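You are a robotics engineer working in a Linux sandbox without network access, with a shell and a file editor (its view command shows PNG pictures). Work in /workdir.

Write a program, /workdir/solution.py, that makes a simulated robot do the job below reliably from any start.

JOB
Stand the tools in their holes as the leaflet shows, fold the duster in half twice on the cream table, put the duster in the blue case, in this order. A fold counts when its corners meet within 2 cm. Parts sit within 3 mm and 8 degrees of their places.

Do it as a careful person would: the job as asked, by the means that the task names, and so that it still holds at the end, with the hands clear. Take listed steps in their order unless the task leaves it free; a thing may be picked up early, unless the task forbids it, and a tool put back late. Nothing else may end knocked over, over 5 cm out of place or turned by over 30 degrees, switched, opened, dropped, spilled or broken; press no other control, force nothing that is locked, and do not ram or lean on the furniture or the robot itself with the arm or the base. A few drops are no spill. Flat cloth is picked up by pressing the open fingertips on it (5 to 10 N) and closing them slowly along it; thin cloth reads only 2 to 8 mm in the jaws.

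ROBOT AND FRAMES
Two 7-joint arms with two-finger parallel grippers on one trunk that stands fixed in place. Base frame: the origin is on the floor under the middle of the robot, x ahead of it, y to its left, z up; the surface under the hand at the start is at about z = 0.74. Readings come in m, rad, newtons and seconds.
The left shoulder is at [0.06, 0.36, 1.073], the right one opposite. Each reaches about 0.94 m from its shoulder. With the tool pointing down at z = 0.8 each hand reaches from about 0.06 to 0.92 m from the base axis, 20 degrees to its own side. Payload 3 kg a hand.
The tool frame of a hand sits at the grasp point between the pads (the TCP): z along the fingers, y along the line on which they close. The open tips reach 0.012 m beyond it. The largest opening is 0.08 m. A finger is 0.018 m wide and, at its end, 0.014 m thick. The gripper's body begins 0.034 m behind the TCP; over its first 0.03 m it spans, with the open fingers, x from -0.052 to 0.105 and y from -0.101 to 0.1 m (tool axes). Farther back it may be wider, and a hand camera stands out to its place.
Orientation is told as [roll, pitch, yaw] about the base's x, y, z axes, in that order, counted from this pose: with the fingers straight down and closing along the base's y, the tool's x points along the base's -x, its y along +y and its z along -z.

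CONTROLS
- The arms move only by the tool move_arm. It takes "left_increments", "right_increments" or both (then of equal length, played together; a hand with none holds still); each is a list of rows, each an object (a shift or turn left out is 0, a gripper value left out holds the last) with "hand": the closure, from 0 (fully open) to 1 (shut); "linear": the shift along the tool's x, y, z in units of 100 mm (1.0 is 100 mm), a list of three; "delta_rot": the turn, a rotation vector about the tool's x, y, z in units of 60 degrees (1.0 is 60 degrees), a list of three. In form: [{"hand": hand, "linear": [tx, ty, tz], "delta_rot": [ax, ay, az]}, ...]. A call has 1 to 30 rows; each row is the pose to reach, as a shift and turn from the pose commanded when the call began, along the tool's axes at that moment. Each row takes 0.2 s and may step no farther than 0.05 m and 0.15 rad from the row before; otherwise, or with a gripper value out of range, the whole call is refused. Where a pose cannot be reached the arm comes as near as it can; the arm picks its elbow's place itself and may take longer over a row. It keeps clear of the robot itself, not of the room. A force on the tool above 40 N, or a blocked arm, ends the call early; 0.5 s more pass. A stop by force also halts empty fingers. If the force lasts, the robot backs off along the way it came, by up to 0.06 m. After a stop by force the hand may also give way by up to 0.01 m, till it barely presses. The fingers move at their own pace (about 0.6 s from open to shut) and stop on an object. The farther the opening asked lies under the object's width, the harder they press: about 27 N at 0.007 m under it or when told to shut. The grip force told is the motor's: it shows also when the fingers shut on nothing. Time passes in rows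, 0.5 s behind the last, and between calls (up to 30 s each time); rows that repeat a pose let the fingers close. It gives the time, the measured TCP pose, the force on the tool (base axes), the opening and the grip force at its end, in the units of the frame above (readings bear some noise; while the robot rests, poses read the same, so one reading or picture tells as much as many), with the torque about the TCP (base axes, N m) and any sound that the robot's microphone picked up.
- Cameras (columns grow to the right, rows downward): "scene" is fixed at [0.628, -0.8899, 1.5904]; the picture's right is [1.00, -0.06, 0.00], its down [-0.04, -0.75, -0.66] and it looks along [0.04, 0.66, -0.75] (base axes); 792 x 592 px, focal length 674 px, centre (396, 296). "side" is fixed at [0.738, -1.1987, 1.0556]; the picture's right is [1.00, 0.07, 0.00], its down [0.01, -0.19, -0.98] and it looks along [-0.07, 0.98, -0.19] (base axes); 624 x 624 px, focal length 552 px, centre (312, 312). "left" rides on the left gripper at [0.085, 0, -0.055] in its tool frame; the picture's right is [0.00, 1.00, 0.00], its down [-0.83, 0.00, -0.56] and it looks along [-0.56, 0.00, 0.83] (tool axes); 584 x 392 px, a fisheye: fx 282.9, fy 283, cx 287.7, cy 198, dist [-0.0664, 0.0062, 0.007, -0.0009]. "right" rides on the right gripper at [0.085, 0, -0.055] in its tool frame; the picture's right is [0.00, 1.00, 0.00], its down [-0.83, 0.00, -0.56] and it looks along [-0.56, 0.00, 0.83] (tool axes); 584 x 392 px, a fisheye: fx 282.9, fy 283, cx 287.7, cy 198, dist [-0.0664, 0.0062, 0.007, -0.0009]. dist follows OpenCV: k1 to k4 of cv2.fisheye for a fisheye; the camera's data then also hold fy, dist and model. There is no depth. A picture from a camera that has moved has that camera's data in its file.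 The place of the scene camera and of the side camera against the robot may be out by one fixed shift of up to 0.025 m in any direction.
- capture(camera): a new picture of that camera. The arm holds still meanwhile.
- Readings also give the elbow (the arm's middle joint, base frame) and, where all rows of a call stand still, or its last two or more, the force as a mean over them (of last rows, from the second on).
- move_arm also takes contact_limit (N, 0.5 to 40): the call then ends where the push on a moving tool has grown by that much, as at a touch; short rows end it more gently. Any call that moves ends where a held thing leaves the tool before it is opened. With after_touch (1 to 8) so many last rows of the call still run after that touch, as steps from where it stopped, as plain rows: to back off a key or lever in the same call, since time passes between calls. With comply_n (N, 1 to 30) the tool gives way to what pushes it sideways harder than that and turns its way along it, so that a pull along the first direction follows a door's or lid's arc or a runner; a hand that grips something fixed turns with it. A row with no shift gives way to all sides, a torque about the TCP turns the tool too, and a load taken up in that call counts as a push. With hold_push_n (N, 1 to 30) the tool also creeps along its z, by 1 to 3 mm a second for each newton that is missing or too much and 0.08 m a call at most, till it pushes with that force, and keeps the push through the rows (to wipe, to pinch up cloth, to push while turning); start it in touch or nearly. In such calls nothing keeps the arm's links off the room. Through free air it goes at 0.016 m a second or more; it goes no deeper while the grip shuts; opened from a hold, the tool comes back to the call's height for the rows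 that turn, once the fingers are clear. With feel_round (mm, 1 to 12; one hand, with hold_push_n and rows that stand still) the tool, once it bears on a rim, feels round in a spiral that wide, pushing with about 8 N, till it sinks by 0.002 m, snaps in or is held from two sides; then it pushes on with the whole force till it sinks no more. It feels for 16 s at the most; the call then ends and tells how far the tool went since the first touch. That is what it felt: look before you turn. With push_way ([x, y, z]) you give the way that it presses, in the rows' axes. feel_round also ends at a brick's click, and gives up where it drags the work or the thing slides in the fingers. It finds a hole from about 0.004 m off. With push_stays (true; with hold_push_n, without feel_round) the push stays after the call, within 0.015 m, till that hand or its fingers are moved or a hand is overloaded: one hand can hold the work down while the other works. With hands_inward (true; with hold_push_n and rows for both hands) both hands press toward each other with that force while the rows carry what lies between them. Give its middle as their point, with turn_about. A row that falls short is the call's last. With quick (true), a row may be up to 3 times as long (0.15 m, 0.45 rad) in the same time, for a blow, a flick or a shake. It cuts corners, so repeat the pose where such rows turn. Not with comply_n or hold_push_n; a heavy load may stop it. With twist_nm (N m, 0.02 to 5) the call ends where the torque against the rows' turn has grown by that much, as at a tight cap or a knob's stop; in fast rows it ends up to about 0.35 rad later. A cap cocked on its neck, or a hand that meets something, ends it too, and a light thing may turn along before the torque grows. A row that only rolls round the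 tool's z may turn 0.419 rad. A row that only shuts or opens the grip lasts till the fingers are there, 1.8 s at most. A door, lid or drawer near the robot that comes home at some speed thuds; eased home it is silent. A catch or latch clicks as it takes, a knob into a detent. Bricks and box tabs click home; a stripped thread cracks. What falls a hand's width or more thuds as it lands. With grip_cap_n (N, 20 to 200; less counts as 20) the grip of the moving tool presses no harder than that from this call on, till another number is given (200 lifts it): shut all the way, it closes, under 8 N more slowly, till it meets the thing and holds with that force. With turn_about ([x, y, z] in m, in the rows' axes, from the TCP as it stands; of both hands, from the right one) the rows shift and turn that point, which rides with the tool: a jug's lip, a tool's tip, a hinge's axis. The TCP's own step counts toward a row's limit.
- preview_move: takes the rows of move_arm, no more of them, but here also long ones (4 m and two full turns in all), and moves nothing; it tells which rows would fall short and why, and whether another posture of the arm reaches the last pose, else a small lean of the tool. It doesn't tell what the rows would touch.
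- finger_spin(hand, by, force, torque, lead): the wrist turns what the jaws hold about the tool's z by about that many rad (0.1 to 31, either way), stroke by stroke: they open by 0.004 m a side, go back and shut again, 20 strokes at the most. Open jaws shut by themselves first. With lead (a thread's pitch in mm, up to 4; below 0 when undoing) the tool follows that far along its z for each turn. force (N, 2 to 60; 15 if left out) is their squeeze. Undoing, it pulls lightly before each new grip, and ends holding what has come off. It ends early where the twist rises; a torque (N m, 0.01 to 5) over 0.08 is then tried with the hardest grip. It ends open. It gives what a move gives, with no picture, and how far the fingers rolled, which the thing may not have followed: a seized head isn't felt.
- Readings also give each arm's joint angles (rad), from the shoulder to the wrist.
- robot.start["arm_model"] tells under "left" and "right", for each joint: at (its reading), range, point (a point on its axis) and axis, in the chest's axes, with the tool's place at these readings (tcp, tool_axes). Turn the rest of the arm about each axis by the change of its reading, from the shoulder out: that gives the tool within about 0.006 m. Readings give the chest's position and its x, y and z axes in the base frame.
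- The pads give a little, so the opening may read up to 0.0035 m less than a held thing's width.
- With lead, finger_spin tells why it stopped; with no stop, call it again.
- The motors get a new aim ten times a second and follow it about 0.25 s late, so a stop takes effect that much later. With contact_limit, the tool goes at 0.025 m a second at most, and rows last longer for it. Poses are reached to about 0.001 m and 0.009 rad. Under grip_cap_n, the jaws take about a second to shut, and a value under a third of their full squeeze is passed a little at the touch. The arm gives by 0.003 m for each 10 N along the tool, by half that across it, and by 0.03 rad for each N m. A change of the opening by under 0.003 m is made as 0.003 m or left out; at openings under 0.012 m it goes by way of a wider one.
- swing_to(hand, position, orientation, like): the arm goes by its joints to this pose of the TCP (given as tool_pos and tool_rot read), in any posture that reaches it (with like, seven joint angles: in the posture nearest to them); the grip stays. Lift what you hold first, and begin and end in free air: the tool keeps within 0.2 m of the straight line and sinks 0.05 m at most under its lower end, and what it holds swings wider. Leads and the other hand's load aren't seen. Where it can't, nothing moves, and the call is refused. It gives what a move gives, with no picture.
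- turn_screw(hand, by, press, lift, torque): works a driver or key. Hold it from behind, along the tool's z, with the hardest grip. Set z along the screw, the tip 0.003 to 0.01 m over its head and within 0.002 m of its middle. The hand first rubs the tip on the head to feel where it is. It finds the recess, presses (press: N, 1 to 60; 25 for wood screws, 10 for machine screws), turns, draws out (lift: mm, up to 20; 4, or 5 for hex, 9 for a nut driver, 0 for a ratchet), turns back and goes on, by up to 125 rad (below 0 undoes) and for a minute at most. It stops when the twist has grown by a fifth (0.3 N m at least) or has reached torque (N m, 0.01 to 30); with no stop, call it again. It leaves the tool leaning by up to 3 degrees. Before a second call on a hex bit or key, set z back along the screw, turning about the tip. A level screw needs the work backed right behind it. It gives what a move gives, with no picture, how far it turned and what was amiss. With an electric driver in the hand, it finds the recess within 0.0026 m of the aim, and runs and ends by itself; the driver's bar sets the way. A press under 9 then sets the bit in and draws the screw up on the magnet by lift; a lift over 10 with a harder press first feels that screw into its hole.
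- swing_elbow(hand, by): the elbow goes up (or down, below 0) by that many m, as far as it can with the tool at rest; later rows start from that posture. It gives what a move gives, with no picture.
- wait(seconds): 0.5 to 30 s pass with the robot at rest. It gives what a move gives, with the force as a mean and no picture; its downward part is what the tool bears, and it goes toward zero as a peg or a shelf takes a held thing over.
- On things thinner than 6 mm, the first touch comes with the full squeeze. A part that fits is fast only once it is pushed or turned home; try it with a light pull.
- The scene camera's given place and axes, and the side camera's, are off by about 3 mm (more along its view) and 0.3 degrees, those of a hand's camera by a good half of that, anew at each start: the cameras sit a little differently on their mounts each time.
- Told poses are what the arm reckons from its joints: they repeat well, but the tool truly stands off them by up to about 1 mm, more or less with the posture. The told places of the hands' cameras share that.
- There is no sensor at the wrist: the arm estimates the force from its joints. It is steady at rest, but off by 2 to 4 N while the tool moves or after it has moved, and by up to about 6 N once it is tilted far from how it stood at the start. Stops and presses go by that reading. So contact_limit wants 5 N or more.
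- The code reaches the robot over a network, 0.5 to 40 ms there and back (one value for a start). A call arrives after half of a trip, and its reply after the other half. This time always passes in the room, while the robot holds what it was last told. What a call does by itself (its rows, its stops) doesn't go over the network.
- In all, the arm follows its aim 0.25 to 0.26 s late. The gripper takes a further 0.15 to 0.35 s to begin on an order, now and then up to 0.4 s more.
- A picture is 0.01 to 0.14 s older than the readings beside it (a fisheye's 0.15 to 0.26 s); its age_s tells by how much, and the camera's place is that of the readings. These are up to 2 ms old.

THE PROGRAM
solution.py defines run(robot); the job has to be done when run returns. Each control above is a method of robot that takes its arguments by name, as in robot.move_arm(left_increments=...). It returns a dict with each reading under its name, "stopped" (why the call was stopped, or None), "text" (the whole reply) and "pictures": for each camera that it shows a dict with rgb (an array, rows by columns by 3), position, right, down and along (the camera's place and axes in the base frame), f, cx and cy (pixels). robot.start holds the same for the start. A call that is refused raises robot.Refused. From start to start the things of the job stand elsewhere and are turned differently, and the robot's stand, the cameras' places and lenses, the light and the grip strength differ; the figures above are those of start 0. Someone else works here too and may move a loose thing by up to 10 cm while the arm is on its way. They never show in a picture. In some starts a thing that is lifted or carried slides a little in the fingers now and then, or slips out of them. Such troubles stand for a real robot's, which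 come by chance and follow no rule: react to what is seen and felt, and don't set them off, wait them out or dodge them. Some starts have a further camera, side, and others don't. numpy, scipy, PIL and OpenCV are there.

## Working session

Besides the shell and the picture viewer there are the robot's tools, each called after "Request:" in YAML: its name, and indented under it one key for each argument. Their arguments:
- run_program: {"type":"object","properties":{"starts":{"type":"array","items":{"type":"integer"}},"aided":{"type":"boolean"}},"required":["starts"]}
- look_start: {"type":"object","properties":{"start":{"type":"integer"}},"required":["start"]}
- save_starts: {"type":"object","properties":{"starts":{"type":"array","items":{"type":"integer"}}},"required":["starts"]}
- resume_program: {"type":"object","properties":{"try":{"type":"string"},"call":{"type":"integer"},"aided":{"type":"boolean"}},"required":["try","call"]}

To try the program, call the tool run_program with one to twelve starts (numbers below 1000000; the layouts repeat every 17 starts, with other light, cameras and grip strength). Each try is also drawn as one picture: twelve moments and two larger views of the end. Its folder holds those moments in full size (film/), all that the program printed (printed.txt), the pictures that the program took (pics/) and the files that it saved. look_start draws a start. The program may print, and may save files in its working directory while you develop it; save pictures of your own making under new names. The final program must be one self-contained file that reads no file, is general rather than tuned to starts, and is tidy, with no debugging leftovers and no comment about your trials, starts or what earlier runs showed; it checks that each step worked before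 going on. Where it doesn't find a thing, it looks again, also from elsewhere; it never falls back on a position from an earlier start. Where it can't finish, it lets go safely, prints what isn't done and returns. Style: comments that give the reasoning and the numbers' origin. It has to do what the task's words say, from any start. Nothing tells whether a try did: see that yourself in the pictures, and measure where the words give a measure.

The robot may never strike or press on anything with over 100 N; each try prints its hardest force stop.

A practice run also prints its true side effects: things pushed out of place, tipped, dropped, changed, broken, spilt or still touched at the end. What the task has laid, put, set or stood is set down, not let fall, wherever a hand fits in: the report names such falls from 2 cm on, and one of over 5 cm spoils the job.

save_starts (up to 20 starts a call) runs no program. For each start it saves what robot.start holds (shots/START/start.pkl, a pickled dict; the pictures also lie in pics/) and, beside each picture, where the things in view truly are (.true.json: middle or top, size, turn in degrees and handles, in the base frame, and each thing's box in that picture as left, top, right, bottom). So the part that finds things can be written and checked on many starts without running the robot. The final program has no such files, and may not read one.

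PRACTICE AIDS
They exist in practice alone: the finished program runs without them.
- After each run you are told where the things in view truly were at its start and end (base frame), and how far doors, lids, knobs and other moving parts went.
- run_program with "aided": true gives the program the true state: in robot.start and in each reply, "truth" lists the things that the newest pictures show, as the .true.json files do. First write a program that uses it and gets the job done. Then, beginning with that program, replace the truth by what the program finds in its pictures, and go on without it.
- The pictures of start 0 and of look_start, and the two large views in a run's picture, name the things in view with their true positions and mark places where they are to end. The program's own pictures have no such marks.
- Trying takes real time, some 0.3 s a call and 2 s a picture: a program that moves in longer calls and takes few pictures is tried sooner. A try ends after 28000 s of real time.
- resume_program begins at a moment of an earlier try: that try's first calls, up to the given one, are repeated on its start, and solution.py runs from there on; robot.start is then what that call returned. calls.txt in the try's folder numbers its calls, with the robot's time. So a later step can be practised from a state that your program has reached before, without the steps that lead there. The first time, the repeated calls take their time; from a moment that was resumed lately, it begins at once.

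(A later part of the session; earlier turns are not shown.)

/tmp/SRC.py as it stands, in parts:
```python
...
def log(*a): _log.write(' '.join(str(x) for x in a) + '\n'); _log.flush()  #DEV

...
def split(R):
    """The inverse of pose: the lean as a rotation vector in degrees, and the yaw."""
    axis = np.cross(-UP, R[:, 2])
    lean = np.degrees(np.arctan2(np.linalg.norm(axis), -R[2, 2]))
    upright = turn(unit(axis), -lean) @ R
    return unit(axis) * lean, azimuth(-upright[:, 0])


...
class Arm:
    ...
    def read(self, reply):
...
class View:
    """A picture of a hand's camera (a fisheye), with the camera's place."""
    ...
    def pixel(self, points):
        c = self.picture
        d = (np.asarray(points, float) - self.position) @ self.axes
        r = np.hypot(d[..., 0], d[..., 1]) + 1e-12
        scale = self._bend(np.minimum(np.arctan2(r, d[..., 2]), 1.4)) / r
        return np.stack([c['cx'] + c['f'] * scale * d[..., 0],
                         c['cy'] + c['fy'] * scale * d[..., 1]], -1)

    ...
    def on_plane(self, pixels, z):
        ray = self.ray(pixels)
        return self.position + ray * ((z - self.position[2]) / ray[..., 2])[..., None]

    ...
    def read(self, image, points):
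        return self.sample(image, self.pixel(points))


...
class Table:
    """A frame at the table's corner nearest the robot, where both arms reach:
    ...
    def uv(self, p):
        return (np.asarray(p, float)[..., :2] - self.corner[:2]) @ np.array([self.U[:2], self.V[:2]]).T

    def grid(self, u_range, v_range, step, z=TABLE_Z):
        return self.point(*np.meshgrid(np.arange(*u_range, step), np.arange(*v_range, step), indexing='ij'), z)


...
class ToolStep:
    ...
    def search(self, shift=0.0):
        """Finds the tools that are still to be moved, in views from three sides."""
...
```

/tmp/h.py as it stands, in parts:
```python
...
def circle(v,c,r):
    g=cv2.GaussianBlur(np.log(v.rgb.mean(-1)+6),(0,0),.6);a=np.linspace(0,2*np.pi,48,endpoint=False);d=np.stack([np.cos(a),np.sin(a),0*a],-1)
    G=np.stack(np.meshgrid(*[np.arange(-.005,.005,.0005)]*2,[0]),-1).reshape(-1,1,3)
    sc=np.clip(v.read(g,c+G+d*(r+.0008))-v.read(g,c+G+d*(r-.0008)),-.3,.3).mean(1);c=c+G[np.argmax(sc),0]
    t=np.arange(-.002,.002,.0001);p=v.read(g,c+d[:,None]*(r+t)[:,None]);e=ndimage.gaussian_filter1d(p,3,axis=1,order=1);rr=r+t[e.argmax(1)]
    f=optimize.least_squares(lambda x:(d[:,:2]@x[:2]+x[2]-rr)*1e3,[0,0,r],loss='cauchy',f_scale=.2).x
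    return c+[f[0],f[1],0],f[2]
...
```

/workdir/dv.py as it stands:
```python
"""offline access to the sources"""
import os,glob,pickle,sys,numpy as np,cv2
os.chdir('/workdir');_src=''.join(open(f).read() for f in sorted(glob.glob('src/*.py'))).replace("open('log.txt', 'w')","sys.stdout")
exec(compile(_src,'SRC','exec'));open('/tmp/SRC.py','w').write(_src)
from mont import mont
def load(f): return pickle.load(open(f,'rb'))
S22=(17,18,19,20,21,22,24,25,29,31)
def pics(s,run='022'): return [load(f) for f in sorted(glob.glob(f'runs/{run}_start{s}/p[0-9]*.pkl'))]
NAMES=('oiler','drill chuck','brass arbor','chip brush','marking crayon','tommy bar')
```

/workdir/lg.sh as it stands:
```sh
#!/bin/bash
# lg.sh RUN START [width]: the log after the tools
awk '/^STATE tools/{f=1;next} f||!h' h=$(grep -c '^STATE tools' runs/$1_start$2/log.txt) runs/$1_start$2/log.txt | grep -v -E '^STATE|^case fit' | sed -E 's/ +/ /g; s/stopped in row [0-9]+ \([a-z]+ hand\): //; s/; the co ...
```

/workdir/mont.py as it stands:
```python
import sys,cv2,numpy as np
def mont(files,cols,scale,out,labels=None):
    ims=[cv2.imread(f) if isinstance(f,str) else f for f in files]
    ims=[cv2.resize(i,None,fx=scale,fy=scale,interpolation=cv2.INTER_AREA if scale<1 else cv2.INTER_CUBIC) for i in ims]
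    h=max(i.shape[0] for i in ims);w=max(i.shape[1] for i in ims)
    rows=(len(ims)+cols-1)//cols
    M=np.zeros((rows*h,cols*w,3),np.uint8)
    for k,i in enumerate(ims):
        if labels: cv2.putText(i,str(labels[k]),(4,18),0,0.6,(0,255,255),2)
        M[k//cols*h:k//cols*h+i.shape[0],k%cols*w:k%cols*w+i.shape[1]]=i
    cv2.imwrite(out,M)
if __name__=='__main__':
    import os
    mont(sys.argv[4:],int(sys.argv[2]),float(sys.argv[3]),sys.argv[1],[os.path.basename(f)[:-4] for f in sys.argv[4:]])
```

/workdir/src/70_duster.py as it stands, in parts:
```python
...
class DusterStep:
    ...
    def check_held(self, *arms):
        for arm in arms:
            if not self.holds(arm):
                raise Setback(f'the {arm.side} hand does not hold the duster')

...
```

Request:
run_program:
  starts: [57,59,60,65,68,71]
  aided: true

```text
start 57: the program ran to its end; ended at 868 s after 393 calls; force stops 9, the hardest at 40 N; side effects: none; picture: runs/036_start57/film.png
truly, at the start (base frame, m): blue case middle [0.444, -0.255, 0.753], turned 57.0 degrees; oiler middle [0.454, -0.042, 0.778], turned -15.0 degrees; drill chuck middle [0.633, -0.075, 0.766], turned 101.0 degrees; brass arbor middle [0.527, -0.13, 0.767], turned 3.0 degrees; chip brush middle [0.477, 0.003, 0.787], turned -45.0 degrees; marking crayon middle [0.571, -0.091, 0.781], turned -45.0 degrees; tommy bar middle [0.525, -0.046, 0.778], turned -45.0 degrees; duster middle [0.665, -0.304, 0.76], its own corners [[0.668, -0.208, 0.745], [0.714, -0.284, 0.741], [0.705, -0.365, 0.768], [0.573, -0.279, 0.745]], 21% lying open; cream table top [0.887, -0.435, 0.74], turned -45.0 degrees; blue case inside top [0.463, -0.267, 0.744], turned 57.0 degrees; tool block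 middle [0.535, -0.055, 0.749], turned -45.0 degrees
truly, at the end (base frame, m): blue case middle [0.623, -0.415, 0.753], turned -44.0 degrees; oiler middle [0.634, -0.297, 0.784], turned 4.0 degrees; drill chuck middle [0.66, -0.322, 0.772], turned 160.0 degrees; brass arbor middle [0.684, -0.345, 0.773], turned 52.0 degrees; chip brush middle [0.705, -0.366, 0.787], turned -19.0 degrees; marking crayon middle [0.725, -0.385, 0.781], turned 13.0 degrees; tommy bar middle [0.744, -0.404, 0.778], turned 10.0 degrees; duster middle [0.443, -0.203, 0.761], its own corners [[0.383, -0.172, 0.741], [0.416, -0.21, 0.743], [0.37, -0.188, 0.77], [0.397, -0.2, 0.743]], 19% lying open; cream table top [0.887, -0.435, 0.74], turned -45.0 degrees; blue case inside top [0.607, -0.432, 0.744], turned -44.0 degrees; blue work t-shirt middle [0.898, -0.534, 0.784], its own corners (two of the hem, then the upper outer ends) [[0.838, -0.605, 0.743], [0.893, -0.514, 0.742], [0.928, -0.678, 0.752], [0.808, -0.54, 0.741]], the middle of its top edge [0.997, -0.479, 0.745], 12% lying open

start 59: the program ran to its end; ended at 1641 s after 742 calls; force stops 28, the hardest at 40 N; side effects: none; picture: runs/036_start59/film.png
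truly, at the start (base frame, m): blue case middle [0.442, -0.234, 0.753], turned 143.0 degrees; oiler middle [0.424, -0.027, 0.778], turned 161.0 degrees; drill chuck middle [0.5, -0.062, 0.766], turned 56.0 degrees; brass arbor middle [0.599, -0.105, 0.767], turned -112.0 degrees; chip brush middle [0.522, 0.025, 0.787], turned -45.0 degrees; marking crayon middle [0.617, -0.069, 0.781], turned -45.0 degrees; tommy bar middle [0.572, -0.024, 0.778], turned -45.0 degrees; duster middle [0.624, -0.335, 0.756], its own corners [[0.644, -0.23, 0.749], [0.683, -0.308, 0.741], [0.647, -0.399, 0.741], [0.51, -0.345, 0.749]], 32% lying open; cream table top [0.887, -0.435, 0.74], turned -45.0 degrees; blue case inside top [0.456, -0.216, 0.744], turned 143.0 degrees; tool block middle [0.581, -0.033, 0.749], turned -45.0 degrees; leaflet middle [0.915, -0.163, 0.873], turned -44.0 degrees
truly, at the end (base frame, m): blue case middle [0.625, -0.416, 0.753], turned -44.0 degrees; oiler middle [0.635, -0.297, 0.784], turned -66.0 degrees; drill chuck middle [0.662, -0.322, 0.772], turned 151.0 degrees; brass arbor middle [0.686, -0.345, 0.773], turned -64.0 degrees; chip brush middle [0.707, -0.366, 0.787], turned 32.0 degrees; marking crayon middle [0.727, -0.385, 0.781], turned 39.0 degrees; tommy bar middle [0.745, -0.403, 0.778], turned 75.0 degrees; duster middle [0.472, -0.292, 0.768], its own corners [[0.467, -0.295, 0.741], [0.479, -0.319, 0.763], [0.435, -0.285, 0.755], [0.502, -0.269, 0.742]], 17% lying open; cream table top [0.887, -0.435, 0.74], turned -45.0 degrees; blue case inside top [0.609, -0.432, 0.744], turned -44.0 degrees; blue work t-shirt middle [0.898, -0.534, 0.784], its own corners (two of the hem, then the upper outer ends) [[0.838, -0.605, 0.743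], [0.893, -0.514, 0.742], [0.928, -0.678, 0.752], [0.808, -0.54, 0.741]], the middle of its top edge [0.997, -0.479, 0.745], 12% lying open

start 60: the program ran to its end; ended at 2186 s after 917 calls; force stops 10, the hardest at 40 N; side effects: none; picture: runs/036_start60/film.png
truly, at the start (base frame, m): blue case middle [0.485, -0.133, 0.753], turned -35.0 degrees; oiler middle [0.594, 0.093, 0.778], turned 102.0 degrees; drill chuck middle [0.708, -0.004, 0.766], turned 119.0 degrees; brass arbor middle [0.641, 0.067, 0.767], turned 103.0 degrees; chip brush middle [0.546, 0.063, 0.787], turned -43.0 degrees; marking crayon middle [0.642, -0.029, 0.781], turned -43.0 degrees; tommy bar middle [0.596, 0.015, 0.778], turned -43.0 degrees; duster middle [0.707, -0.29, 0.761], its own corners [[0.717, -0.188, 0.741], [0.761, -0.271, 0.741], [0.717, -0.361, 0.789], [0.643, -0.241, 0.75]], 22% lying open; cream table top [0.958, -0.364, 0.74], turned -45.0 degrees; blue case inside top [0.472, -0.152, 0.744], turned -35.0 degrees; tool block middle [0.605, 0.006, 0.749], turned -43.0 degrees
truly, at the end (base frame, m): blue case middle [0.691, -0.346, 0.753], turned -44.0 degrees; oiler middle [0.703, -0.228, 0.784], turned 93.0 degrees; drill chuck middle [0.728, -0.253, 0.772], turned -176.0 degrees; brass arbor middle [0.753, -0.276, 0.773], turned 163.0 degrees; chip brush middle [0.775, -0.297, 0.787], turned -14.0 degrees; marking crayon middle [0.793, -0.316, 0.781], turned 28.0 degrees; tommy bar middle [0.812, -0.334, 0.778], turned -15.0 degrees; duster middle [0.529, -0.064, 0.749], its own corners [[0.536, 0.079, 0.764], [0.377, 0.003, 0.742], [0.482, -0.26, 0.745], [0.696, -0.084, 0.773]], 73% lying open; cream table top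 [0.958, -0.364, 0.74], turned -45.0 degrees; blue case inside top [0.675, -0.363, 0.744], turned -44.0 degrees; tool block middle [0.605, 0.006, 0.749], turned -43.0 degrees; leaflet middle [0.948, -0.115, 0.873], turned -40.0 degrees

start 65: the program ran to its end; ended at 1514 s after 682 calls; force stops 1, the hardest at 40 N; side effects: none; picture: runs/036_start65/film.png
truly, at the start (base frame, m): blue case middle [0.594, -0.139, 0.753], turned -50.0 degrees; oiler middle [0.663, 0.123, 0.778], turned 77.0 degrees; drill chuck middle [0.695, 0.072, 0.766], turned -57.0 degrees; brass arbor middle [0.494, -0.049, 0.767], turned -24.0 degrees; chip brush middle [0.618, 0.073, 0.787], turned -45.0 degrees; marking crayon middle [0.712, -0.021, 0.781], turned -45.0 degrees; tommy bar middle [0.667, 0.025, 0.778], turned -45.0 degrees; duster middle [0.749, -0.279, 0.757], its own corners [[0.754, -0.169, 0.741], [0.81, -0.247, 0.741], [0.743, -0.345, 0.741], [0.667, -0.258, 0.764]], 25% lying open; cream table top [1.029, -0.364, 0.74], turned -45.0 degrees; blue case inside top [0.576, -0.153, 0.744], turned -50.0 degrees; tool block middle [0.676, 0.015, 0.749], turned -45.0 degrees
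truly, at the end (base frame, m): blue case middle [0.761, -0.347, 0.753], turned -45.0 degrees; oiler middle [0.773, -0.228, 0.784], turned 63.0 degrees; drill chuck middle [0.799, -0.254, 0.772], turned -171.0 degrees; brass arbor middle [0.823, -0.277, 0.773], turned 22.0 degrees; chip brush middle [0.844, -0.298, 0.787], turned -13.0 degrees; marking crayon middle [0.864, -0.317, 0.781], turned -10.0 degrees; tommy bar middle [0.884, -0.336, 0.778], turned -70.0 degrees; duster middle [0.572, -0.125, 0.761], its own corners [[0.546, -0.144, 0.748], [0.542, -0.14, 0.765], [0.504, -0.13, 0.741], [0.569, -0.129, 0.741]], 20% lying open; cream table top [1.029, -0.364, 0.74], turned -45.0 degrees; blue case inside top [0.745, -0.363, 0.744], turned -45.0 degrees; blue work t-shirt middle [1.039, -0.463, 0.784], its own corners (two of the hem, then the upper outer ends) [[0.979, -0.534, 0.743], [1.034, -0.443, 0.742], [1.07, -0.608, 0.752], [0.949, -0.469, 0.741]], the middle of its top edge [1.138, -0.409, 0.745], 12% lying open

start 68: the program ran to its end; ended at 1781 s after 747 calls; force stops 2, the hardest at 40 N; side effects: none; picture: runs/036_start68/film.png
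truly, at the start (base frame, m): blue case middle [0.539, -0.242, 0.753], turned 122.0 degrees; oiler middle [0.638, 0.034, 0.778], turned -115.0 degrees; drill chuck middle [0.712, -0.083, 0.766], turned 164.0 degrees; brass arbor middle [0.765, -0.104, 0.767], turned 131.0 degrees; chip brush middle [0.583, -0.033, 0.787], turned -45.0 degrees; marking crayon middle [0.677, -0.127, 0.781], turned -45.0 degrees; tommy bar middle [0.631, -0.081, 0.778], turned -45.0 degrees; duster middle [0.742, -0.396, 0.761], its own corners [[0.752, -0.294, 0.741], [0.797, -0.377, 0.741], [0.753, -0.467, 0.789], [0.679, -0.347, 0.75]], 22% lying open; cream table top [0.993, -0.47, 0.74], turned -45.0 degrees; blue case inside top [0.558, -0.23, 0.744], turned 122.0 degrees; tool block middle [0.641, -0.091, 0.749], turned -45.0 degrees
truly, at the end (base frame, m): blue case middle [0.729, -0.447, 0.753], turned -43.0 degrees; oiler middle [0.738, -0.327, 0.784], turned 31.0 degrees; drill chuck middle [0.765, -0.353, 0.772], turned 128.0 degrees; brass arbor middle [0.789, -0.375, 0.773], turned -101.0 degrees; chip brush middle [0.811, -0.395, 0.787], turned 71.0 degrees; marking crayon middle [0.831, -0.414, 0.781], turned 52.0 degrees; tommy bar middle [0.85, -0.431, 0.778], turned 40.0 degrees; duster middle [0.556, -0.182, 0.745], its own corners [[0.56, 0.019, 0.743], [0.367, -0.184, 0.751], [0.563, -0.389, 0.75], [0.759, -0.175, 0.751]], 97% lying open; cream table top [0.993, -0.47, 0.74], turned -45.0 degrees; blue case inside top [0.714, -0.463, 0.744], turned -43.0 degrees; tool block middle [0.64, -0.09, 0.749], turned -45.0 degrees; leaflet middle [1.028, -0.249, 0.873], turned -53.0 degrees

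start 71: the program ran to its end; ended at 1259 s after 548 calls; force stops 16, the hardest at 40 N; side effects: none; picture: runs/036_start71/film.png
truly, at the start (base frame, m): blue case middle [0.455, -0.21, 0.753], turned 31.0 degrees; oiler middle [0.58, -0.033, 0.778], turned -86.0 degrees; drill chuck middle [0.467, 0.01, 0.766], turned -67.0 degrees; brass arbor middle [0.588, 0.136, 0.767], turned -123.0 degrees; chip brush middle [0.497, -0.022, 0.787], turned -45.0 degrees; marking crayon middle [0.591, -0.117, 0.781], turned -45.0 degrees; tommy bar middle [0.546, -0.071, 0.778], turned -45.0 degrees; duster middle [0.61, -0.317, 0.759], its own corners [[0.64, -0.204, 0.744], [0.671, -0.294, 0.741], [0.599, -0.395, 0.741], [0.489, -0.349, 0.741]], 29% lying open; cream table top [0.887, -0.435, 0.74], turned -45.0 degrees; blue case inside top [0.467, -0.23, 0.744], turned 31.0 degrees; tool block middle [0.555, -0.081, 0.749], turned -45.0 degrees; leaflet middle [0.934, -0.207, 0.873], turned -51.0 degrees
truly, at the end (base frame, m): blue case middle [0.623, -0.414, 0.753], turned -44.0 degrees; oiler middle [0.633, -0.295, 0.784], turned -151.0 degrees; drill chuck middle [0.66, -0.32, 0.772], turned 79.0 degrees; brass arbor middle [0.684, -0.343, 0.773], turned -77.0 degrees; chip brush middle [0.705, -0.363, 0.787], turned -12.0 degrees; marking crayon middle [0.725, -0.382, 0.781], turned 51.0 degrees; tommy bar middle [0.744, -0.4, 0.778], turned 21.0 degrees; duster middle [0.504, -0.159, 0.747], its own corners [[0.495, -0.362, 0.744], [0.302, -0.146, 0.745], [0.524, 0.03, 0.78], [0.695, -0.17, 0.76]], 92% lying open; cream table top [0.887, -0.435, 0.74], turned -45.0 degrees; blue case inside top [0.607, -0.43, 0.744],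 turned -44.0 degrees; tool block middle [0.555, -0.081, 0.749], turned -46.0 degrees; leaflet middle [0.934, -0.207, 0.873], turned -51.0 degrees
```

```bash
cd /workdir; for s in 57 59 60 65 68 71; do echo "== $s"; ./lg.sh 036 $s 400 | grep -E 'RESULT|SETBACK|SPREAD|kite|^front' | sed -E 's/array//g; s/kite \[[^]]*\] (0\.[0-9]{3}).*/k\1/; s/^front .*\) ([0-9]\.[0-9]{2}).*/f\1/; s/SETBACK (the )?/!/; s/hand does not hold the duster/empty/' | cut -c1-170 | tr '\n' '|' | sed 's/|RESULT/\nRESULT/g'; echo; done
```

```text
== 57
f0.19|SPREAD 0|!right arm did not get where it should|f0.21|SPREAD 1|k0.356|f0.27|SPREAD 2|!left empty|f0.22|SPREAD 3|k0.375|!hands did not get where they should|
== 59
f0.15|SPREAD 0|k0.280|k0.280|k0.293|k0.298|k0.283|!no corner of the duster was found|f0.22|SPREAD 1|k0.297|k0.339|k0.336|k0.336|k0.321|k0.349|!no corner of the duster was found|f0.25|SPREAD 2|k0.358|!hands did not get where they should|f0.17|SPREAD 3|!right empty|
== 60
f0.18|SPREAD 0|!right empty|f0.26|SPREAD 1|k0.296|k0.377|!right empty|f0.24|SPREAD 2|k0.313|k0.353|k0.370|f0.96
RESULT {'z': 0.757, 'roll': 0} p69 [[-16, 91, 4], [-6, 97, 15], [272, 90, 2], [274, 95, 15]] [0.312 0.152]|f1.02
RESULT {} p77 [[-12, 104, 9], [-10, 114, 11], [269, 106, 5], [277, 105, 1]] [0.318 0.152]|f1.03
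RESULT {'bite': 0.024} p83 [[-17, 90, 1], [-7, 92, 15], [276, 94, 2], [276, 97, 17]] [0.3055 0.152 ]|!hands did not get where they should|f0.22|SPREAD 0|k0.378|f0.85|SPREAD 1|!right empty|f0.85|SPREAD 2|k0.314|k0.350|k0.322|k0.341|k0.345|!no corner of the duster was found|f0.26|SPREAD 3|k0.308|k0.374|
== 65
f0.14|SPREAD 0|k0.343|!right empty|f0.22|SPREAD 1|k0.367|f0.91|!left empty|f0.93
RESULT {'bite': 0.024, 'press': 0.04, 'short': 0.002, 'roll': 0} p55 [[-13, 106, -2], [-3, 107, 14], [275, 108, 3], [280, 108, 1]] [0.312 0.152]|f0.98|!left empty|f0.99
RESULT {'z': 0.757, 'roll': 0} p64 [[-8, 114, 9], [-1, 124, 5], [282, 121, 3], [282, 113, 1]] [0.3192 0.1516]|f0.95
RESULT {} p72 [[-11, 85, 1], [-2, 93, 11], [279, 93, 1], [286, 102, 8]] [0.3074 0.1533]|f1.03|!left empty|f0.19|SPREAD 0|k0.282|k0.377|f1.02
RESULT {'bite': 0.024} p86 [[-6, 100, 5], [-5, 96, -2], [274, 96, 22], [284, 91, 1]] [0.3055 0.153 ]|f1.02|!right empty|
== 68
f0.17|SPREAD 0|k0.326|k0.382|f1.03
RESULT {'roll': -10} p51 [[-19, 99, 7], [-14, 104, -14], [267, 84, 4], [274, 93, 2]] [0.3086 0.1542]|f1.01
RESULT {'press': 0.04, 'short': 0.002, 'roll': 0} p59 [[-17, 94, -1], [-10, 92, 3], [272, 105, 1], [277, 107, 1]] [0.3127 0.1412]|f1.03
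RESULT {'off': 0.011} p65 [[-7, 90, 13], [-6, 85, 1], [285, 96, 1], [286, 93, 13]] [0.3086 0.1514]|f1.00
RESULT {'taut': 0.012} p73 [[-15, 89, -2], [-7, 87, 4], [273, 115, 3], [279, 110, 1]] [0.3177 0.1518]|!left empty|f0.22|SPREAD 0|k0.372|f0.90|SPREAD 1|k0.306|k0.360|f1.03
RESULT {'bite': 0.024, 'press': 0.04, 'short': 0.002, 'roll': 0} p99 [[-17, 85, 1], [-16, 107, -10], [266, 91, 6], [273, 92, 7]] [0.312 0.152]|
== 71
f0.17|SPREAD 0|!left empty|f0.18|SPREAD 1|k0.312|k0.242|k0.286|k0.376|!hands did not get where they should|f0.16|SPREAD 2|k0.350|!left empty|f0.26|SPREAD 3|k0.258|k0.362|
```

```bash
cd /workdir
for s in 57 59 60 71; do echo "== $s"; ./lg.sh 036 $s 400 | grep -B1 -E 'did not get' | grep -v -E '^--|SETB' | cut -c1-330; done; ./lg.sh 036 59 150 | sed -n 8,36p | sed -E 's/ elb.*//'
```

```text
== 57
[451] ! right p [ 0.3755 -0.1945 1.1448] off [-0.0008 -0.0071 -0.0252] ang 16.9 q [ 1.703 -1.119 -0.824 2.421 -0.721 1.642 -0.862] F [2.8 1.8 0.4] the held thing left the tool
[849] ! left p [ 0.2371 -0.2166 1.0536] off [0.0516 0.0347 0.1336] ang 25.6 q [0.77 0.04 0.464 2.199 0.646 0.574 0.024] F [10.9 -8.9 -0.4] the force on the tool passed its limit at 40 N (the readings are from after the stop)
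== 59
[1550] ! left p [ 0.2578 -0.1713 0.8618] off [-0.0513 -0.0399 0.0318] ang 22.1 q [-0.92 -0.651 2.091 2.22 1.463 0.778 -0.63 ] F [-1.1 -0.4 -2. ] the held thing left the tool
== 60
[1350] ! left p [ 0.3605 -0.0889 0.7854] off [ 0.0037 0.0205 -0.2646] ang 8.1 q [ 2.149 1.084 -1.141 2.142 1.36 0.948 -0.614] F [ 0.3 -0.9 -1.9] 
== 71
[831] ! left p [ 0.3022 -0.1353 0.9611] off [ 0.0312 0.0317 -0.0889] ang 0.1 q [ 0.295 0.141 0.827 2.302 -0.29 0.599 0.557] F [-1.5 -0.4 -1.7] the held thing left the tool
case [ 0.6498 -0.4666 0. ] 288 0.6790714859962463
case at [0.5137 0.1374] -26.996941429249432 expected [0.455 0.15 ] 415 s
slide plan (-0.0935, -0.03, 0, 0, 18, 18)
wall 0.004 [-0.3 0.7 2.5]
slid 0.004 [-4.6 5.1 0.4] [-0.0003 0.0006 -0.0001]
case at [0.4564 0.1503] 1.0176984907659516 expected [0.455 0.15 ] 430 s
[434 p51] look area 0.05 [[48, 571, 2], [156, 533, 1], [122, 476, 22], [68, 431, 3]] w 0.0800 0.0199
[437 p52] look area 0.16 [[48, 571, 2], [156, 533, 1], [122, 476, 22], [68, 431, 3]] w 0.0800 0.0199
front (None, None) 0.1571938168846611
SPREAD 0
[439 p53] look area 0.10 [[48, 571, 2], [156, 533, 1], [122, 476, 22], [68, 431, 3]] w 0.0800 0.0199
[441 p54] look area 0.17 [[48, 571, 2], [156, 533, 1], [122, 476, 22], [68, 431, 3]] w 0.0800 0.0199
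[449 p54] grab [0.128 0.496] 0.7665 [[48, 571, 2], [156, 533, 1], [122, 476, 22], [68, 431, 3]] w 0.0800 0.0087
[462 p55] look area 0.13 [[225, 190, 2], [304, 210, 1], [291, 119, 45], [270, 61, 1]] w 0.0800 0.0800
[474 p55] pinch right [0.2866 0.0451] yaw 68 touch 0.7523 False 2 [[225, 190, 2], [304, 210, 1], [291, 119, 45], [270, 61, 1]] w 0.0800 0.0042
[490 p56] look area 0.19 [[153, 116, 17], [142, 92, 2], [276, 142, 2], [286, 142, 12]] w 0.0800 0.0800
[512 p56] pinch left [0.1477 0.1152] yaw -21 touch 0.7526 False 2 [[153, 116, 17], [142, 92, 2], [276, 142, 2], [286, 142, 12]] w 0.0040 0.0800
[524 p57] look area 0.29 [[43, 393, 76], [24, 396, 65], [116, 338, 1], [173, 208, 1]] w 0.0038 0.0800
kite [0.1705 0.1733] 0.2805525574480341
[528] ! left p [ 0.4442 -0.067 0.8598] off [ 0.1083 -0.3175 -0.2902] ang 8.4 q [ 0.48 0.422 0.356 2.124 -0.248 0.637 -0.703] F [-1.3 -0.3 -1. ] 
[531] swing left [0.336 0.2508 0.9498] [ 0.393 -0.614 -0.019 2.998 -0.017 0.759 -1.18 ] None
[536 p58] look area 0.20 [[152, 234, 20], [110, 252, 51], [113, 327, 5], [173, 208, 1]] w 0.0798 0.0800
[551 p58] pinch right [0.1643 0.1794] yaw 108 touch 0.7524 False 2 [[152, 234, 20], [110, 252, 51], [113, 327, 5], [173, 208, 1]] w 0.0798 0.0099
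[567 p59] look area 0.26 [[144, 165, 1], [97, 116, 7], [290, 156, 1], [291, 138, 4]] w 0.0798 0.0794
[586 p59] pinch left [0.1059 0.1288] yaw 9 touch 0.7546 False 2 [[144, 165, 1], [97, 116, 7], [290, 156, 1], [291, 138, 4]] w 0.0044 0.0794
[598 p60] look area 0.28 [[177, 265, 11], [17, 404, 59], [139, 301, 1], [107, 159, 1]] w 0.0042 0.0794
kite [0.1066 0.1414] 0.28029688052229107
[607] ! left p [ 0.4438 -0.0667 0.8886] off [ 0.1079 -0.3172 -0.2614] ang 7.4 q [ 0.269 0.4 0.576 2.121 -0.328 0.709 -0.635] F [-1.3 -1. -0.9] 
[609] swing left [0.3361 0.25 0.95 ] [ 0.38 -0.616 -0.002 2.998 -0.003 0.757 -1.185] None
```

```bash
cd /workdir; cat > cm.py <<'E'
"""cm.py RUN_start REGEX [first] [count]: crops of the table at the picture before each matching log line -> v/a.png"""
from dv import *
import re
ims=[];lab=[];first=int(sys.argv[3]) if len(sys.argv)>3 else 0;count=int(sys.argv[4]) if len(sys.argv)>4 else 12
for run in sys.argv[1].split(','):
  L=open(f'runs/{run}/log.txt').read().split('\n');S=eval([l for l in L if l.startswith('STATE')][0].split(' ',2)[2]);tb=Table(S['table'][:2],S['table'][2]);n=0;out=[]
  for l in L:
    m=re.match(r'\[\d+ p(\d+)\]',l)
    if m: n=int(m[1])
    if re.search(sys.argv[2],l): out.append((n,l))
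  for n,l in out[first:first+count]:
    pic,T,p,R=load(f'runs/{run}/p{n:03d}.pkl');v=View(pic,0.08,np.array(S['mount']));res=0.0016;lo=np.array([-0.04,-0.02])
    im=np.clip(v.read(v.rgb,tb.grid((lo[0],0.38),(lo[1],0.42),res,0.745)),0,255).astype(np.uint8).transpose(1,0,2)[::-1,:,::-1].copy()
    P=lambda q:(int((q[0]-lo[0])/res),int(im.shape[0]-(q[1]-lo[1])/res))
    for j,c in enumerate(T.get('duster',{}).get('own_corners',[])): cv2.circle(im,P(tb.uv(v.on_plane(v.pixel(c),0.745))),3,[(0,0,255),(255,0,0),(0,160,0),(255,0,255)][j],-1)
    m=re.search(r'(pinch (\w)\w+|grab|kite) \[ *(\S+) +(\S+) *\] *(\S*)',l);t=str(n)
    if m:
        cv2.drawMarker(im,P((float(m[3]),float(m[4]))),(0,0,0),0,10);w=re.search(r'w (\S+) (\S+)',l)
        t+=' '+(m[2] or m[1][0])+' '+(w[1 if m[2]=='l' else 2][3:] if w else m[5][:5])
    ims.append(im);lab.append(t)
mont(ims,7,0.95,'v/a.png',lab)
E
python cm.py 036_start59,036_start60 'pinch|^kite' 0 14
```

```text
(no output)
```

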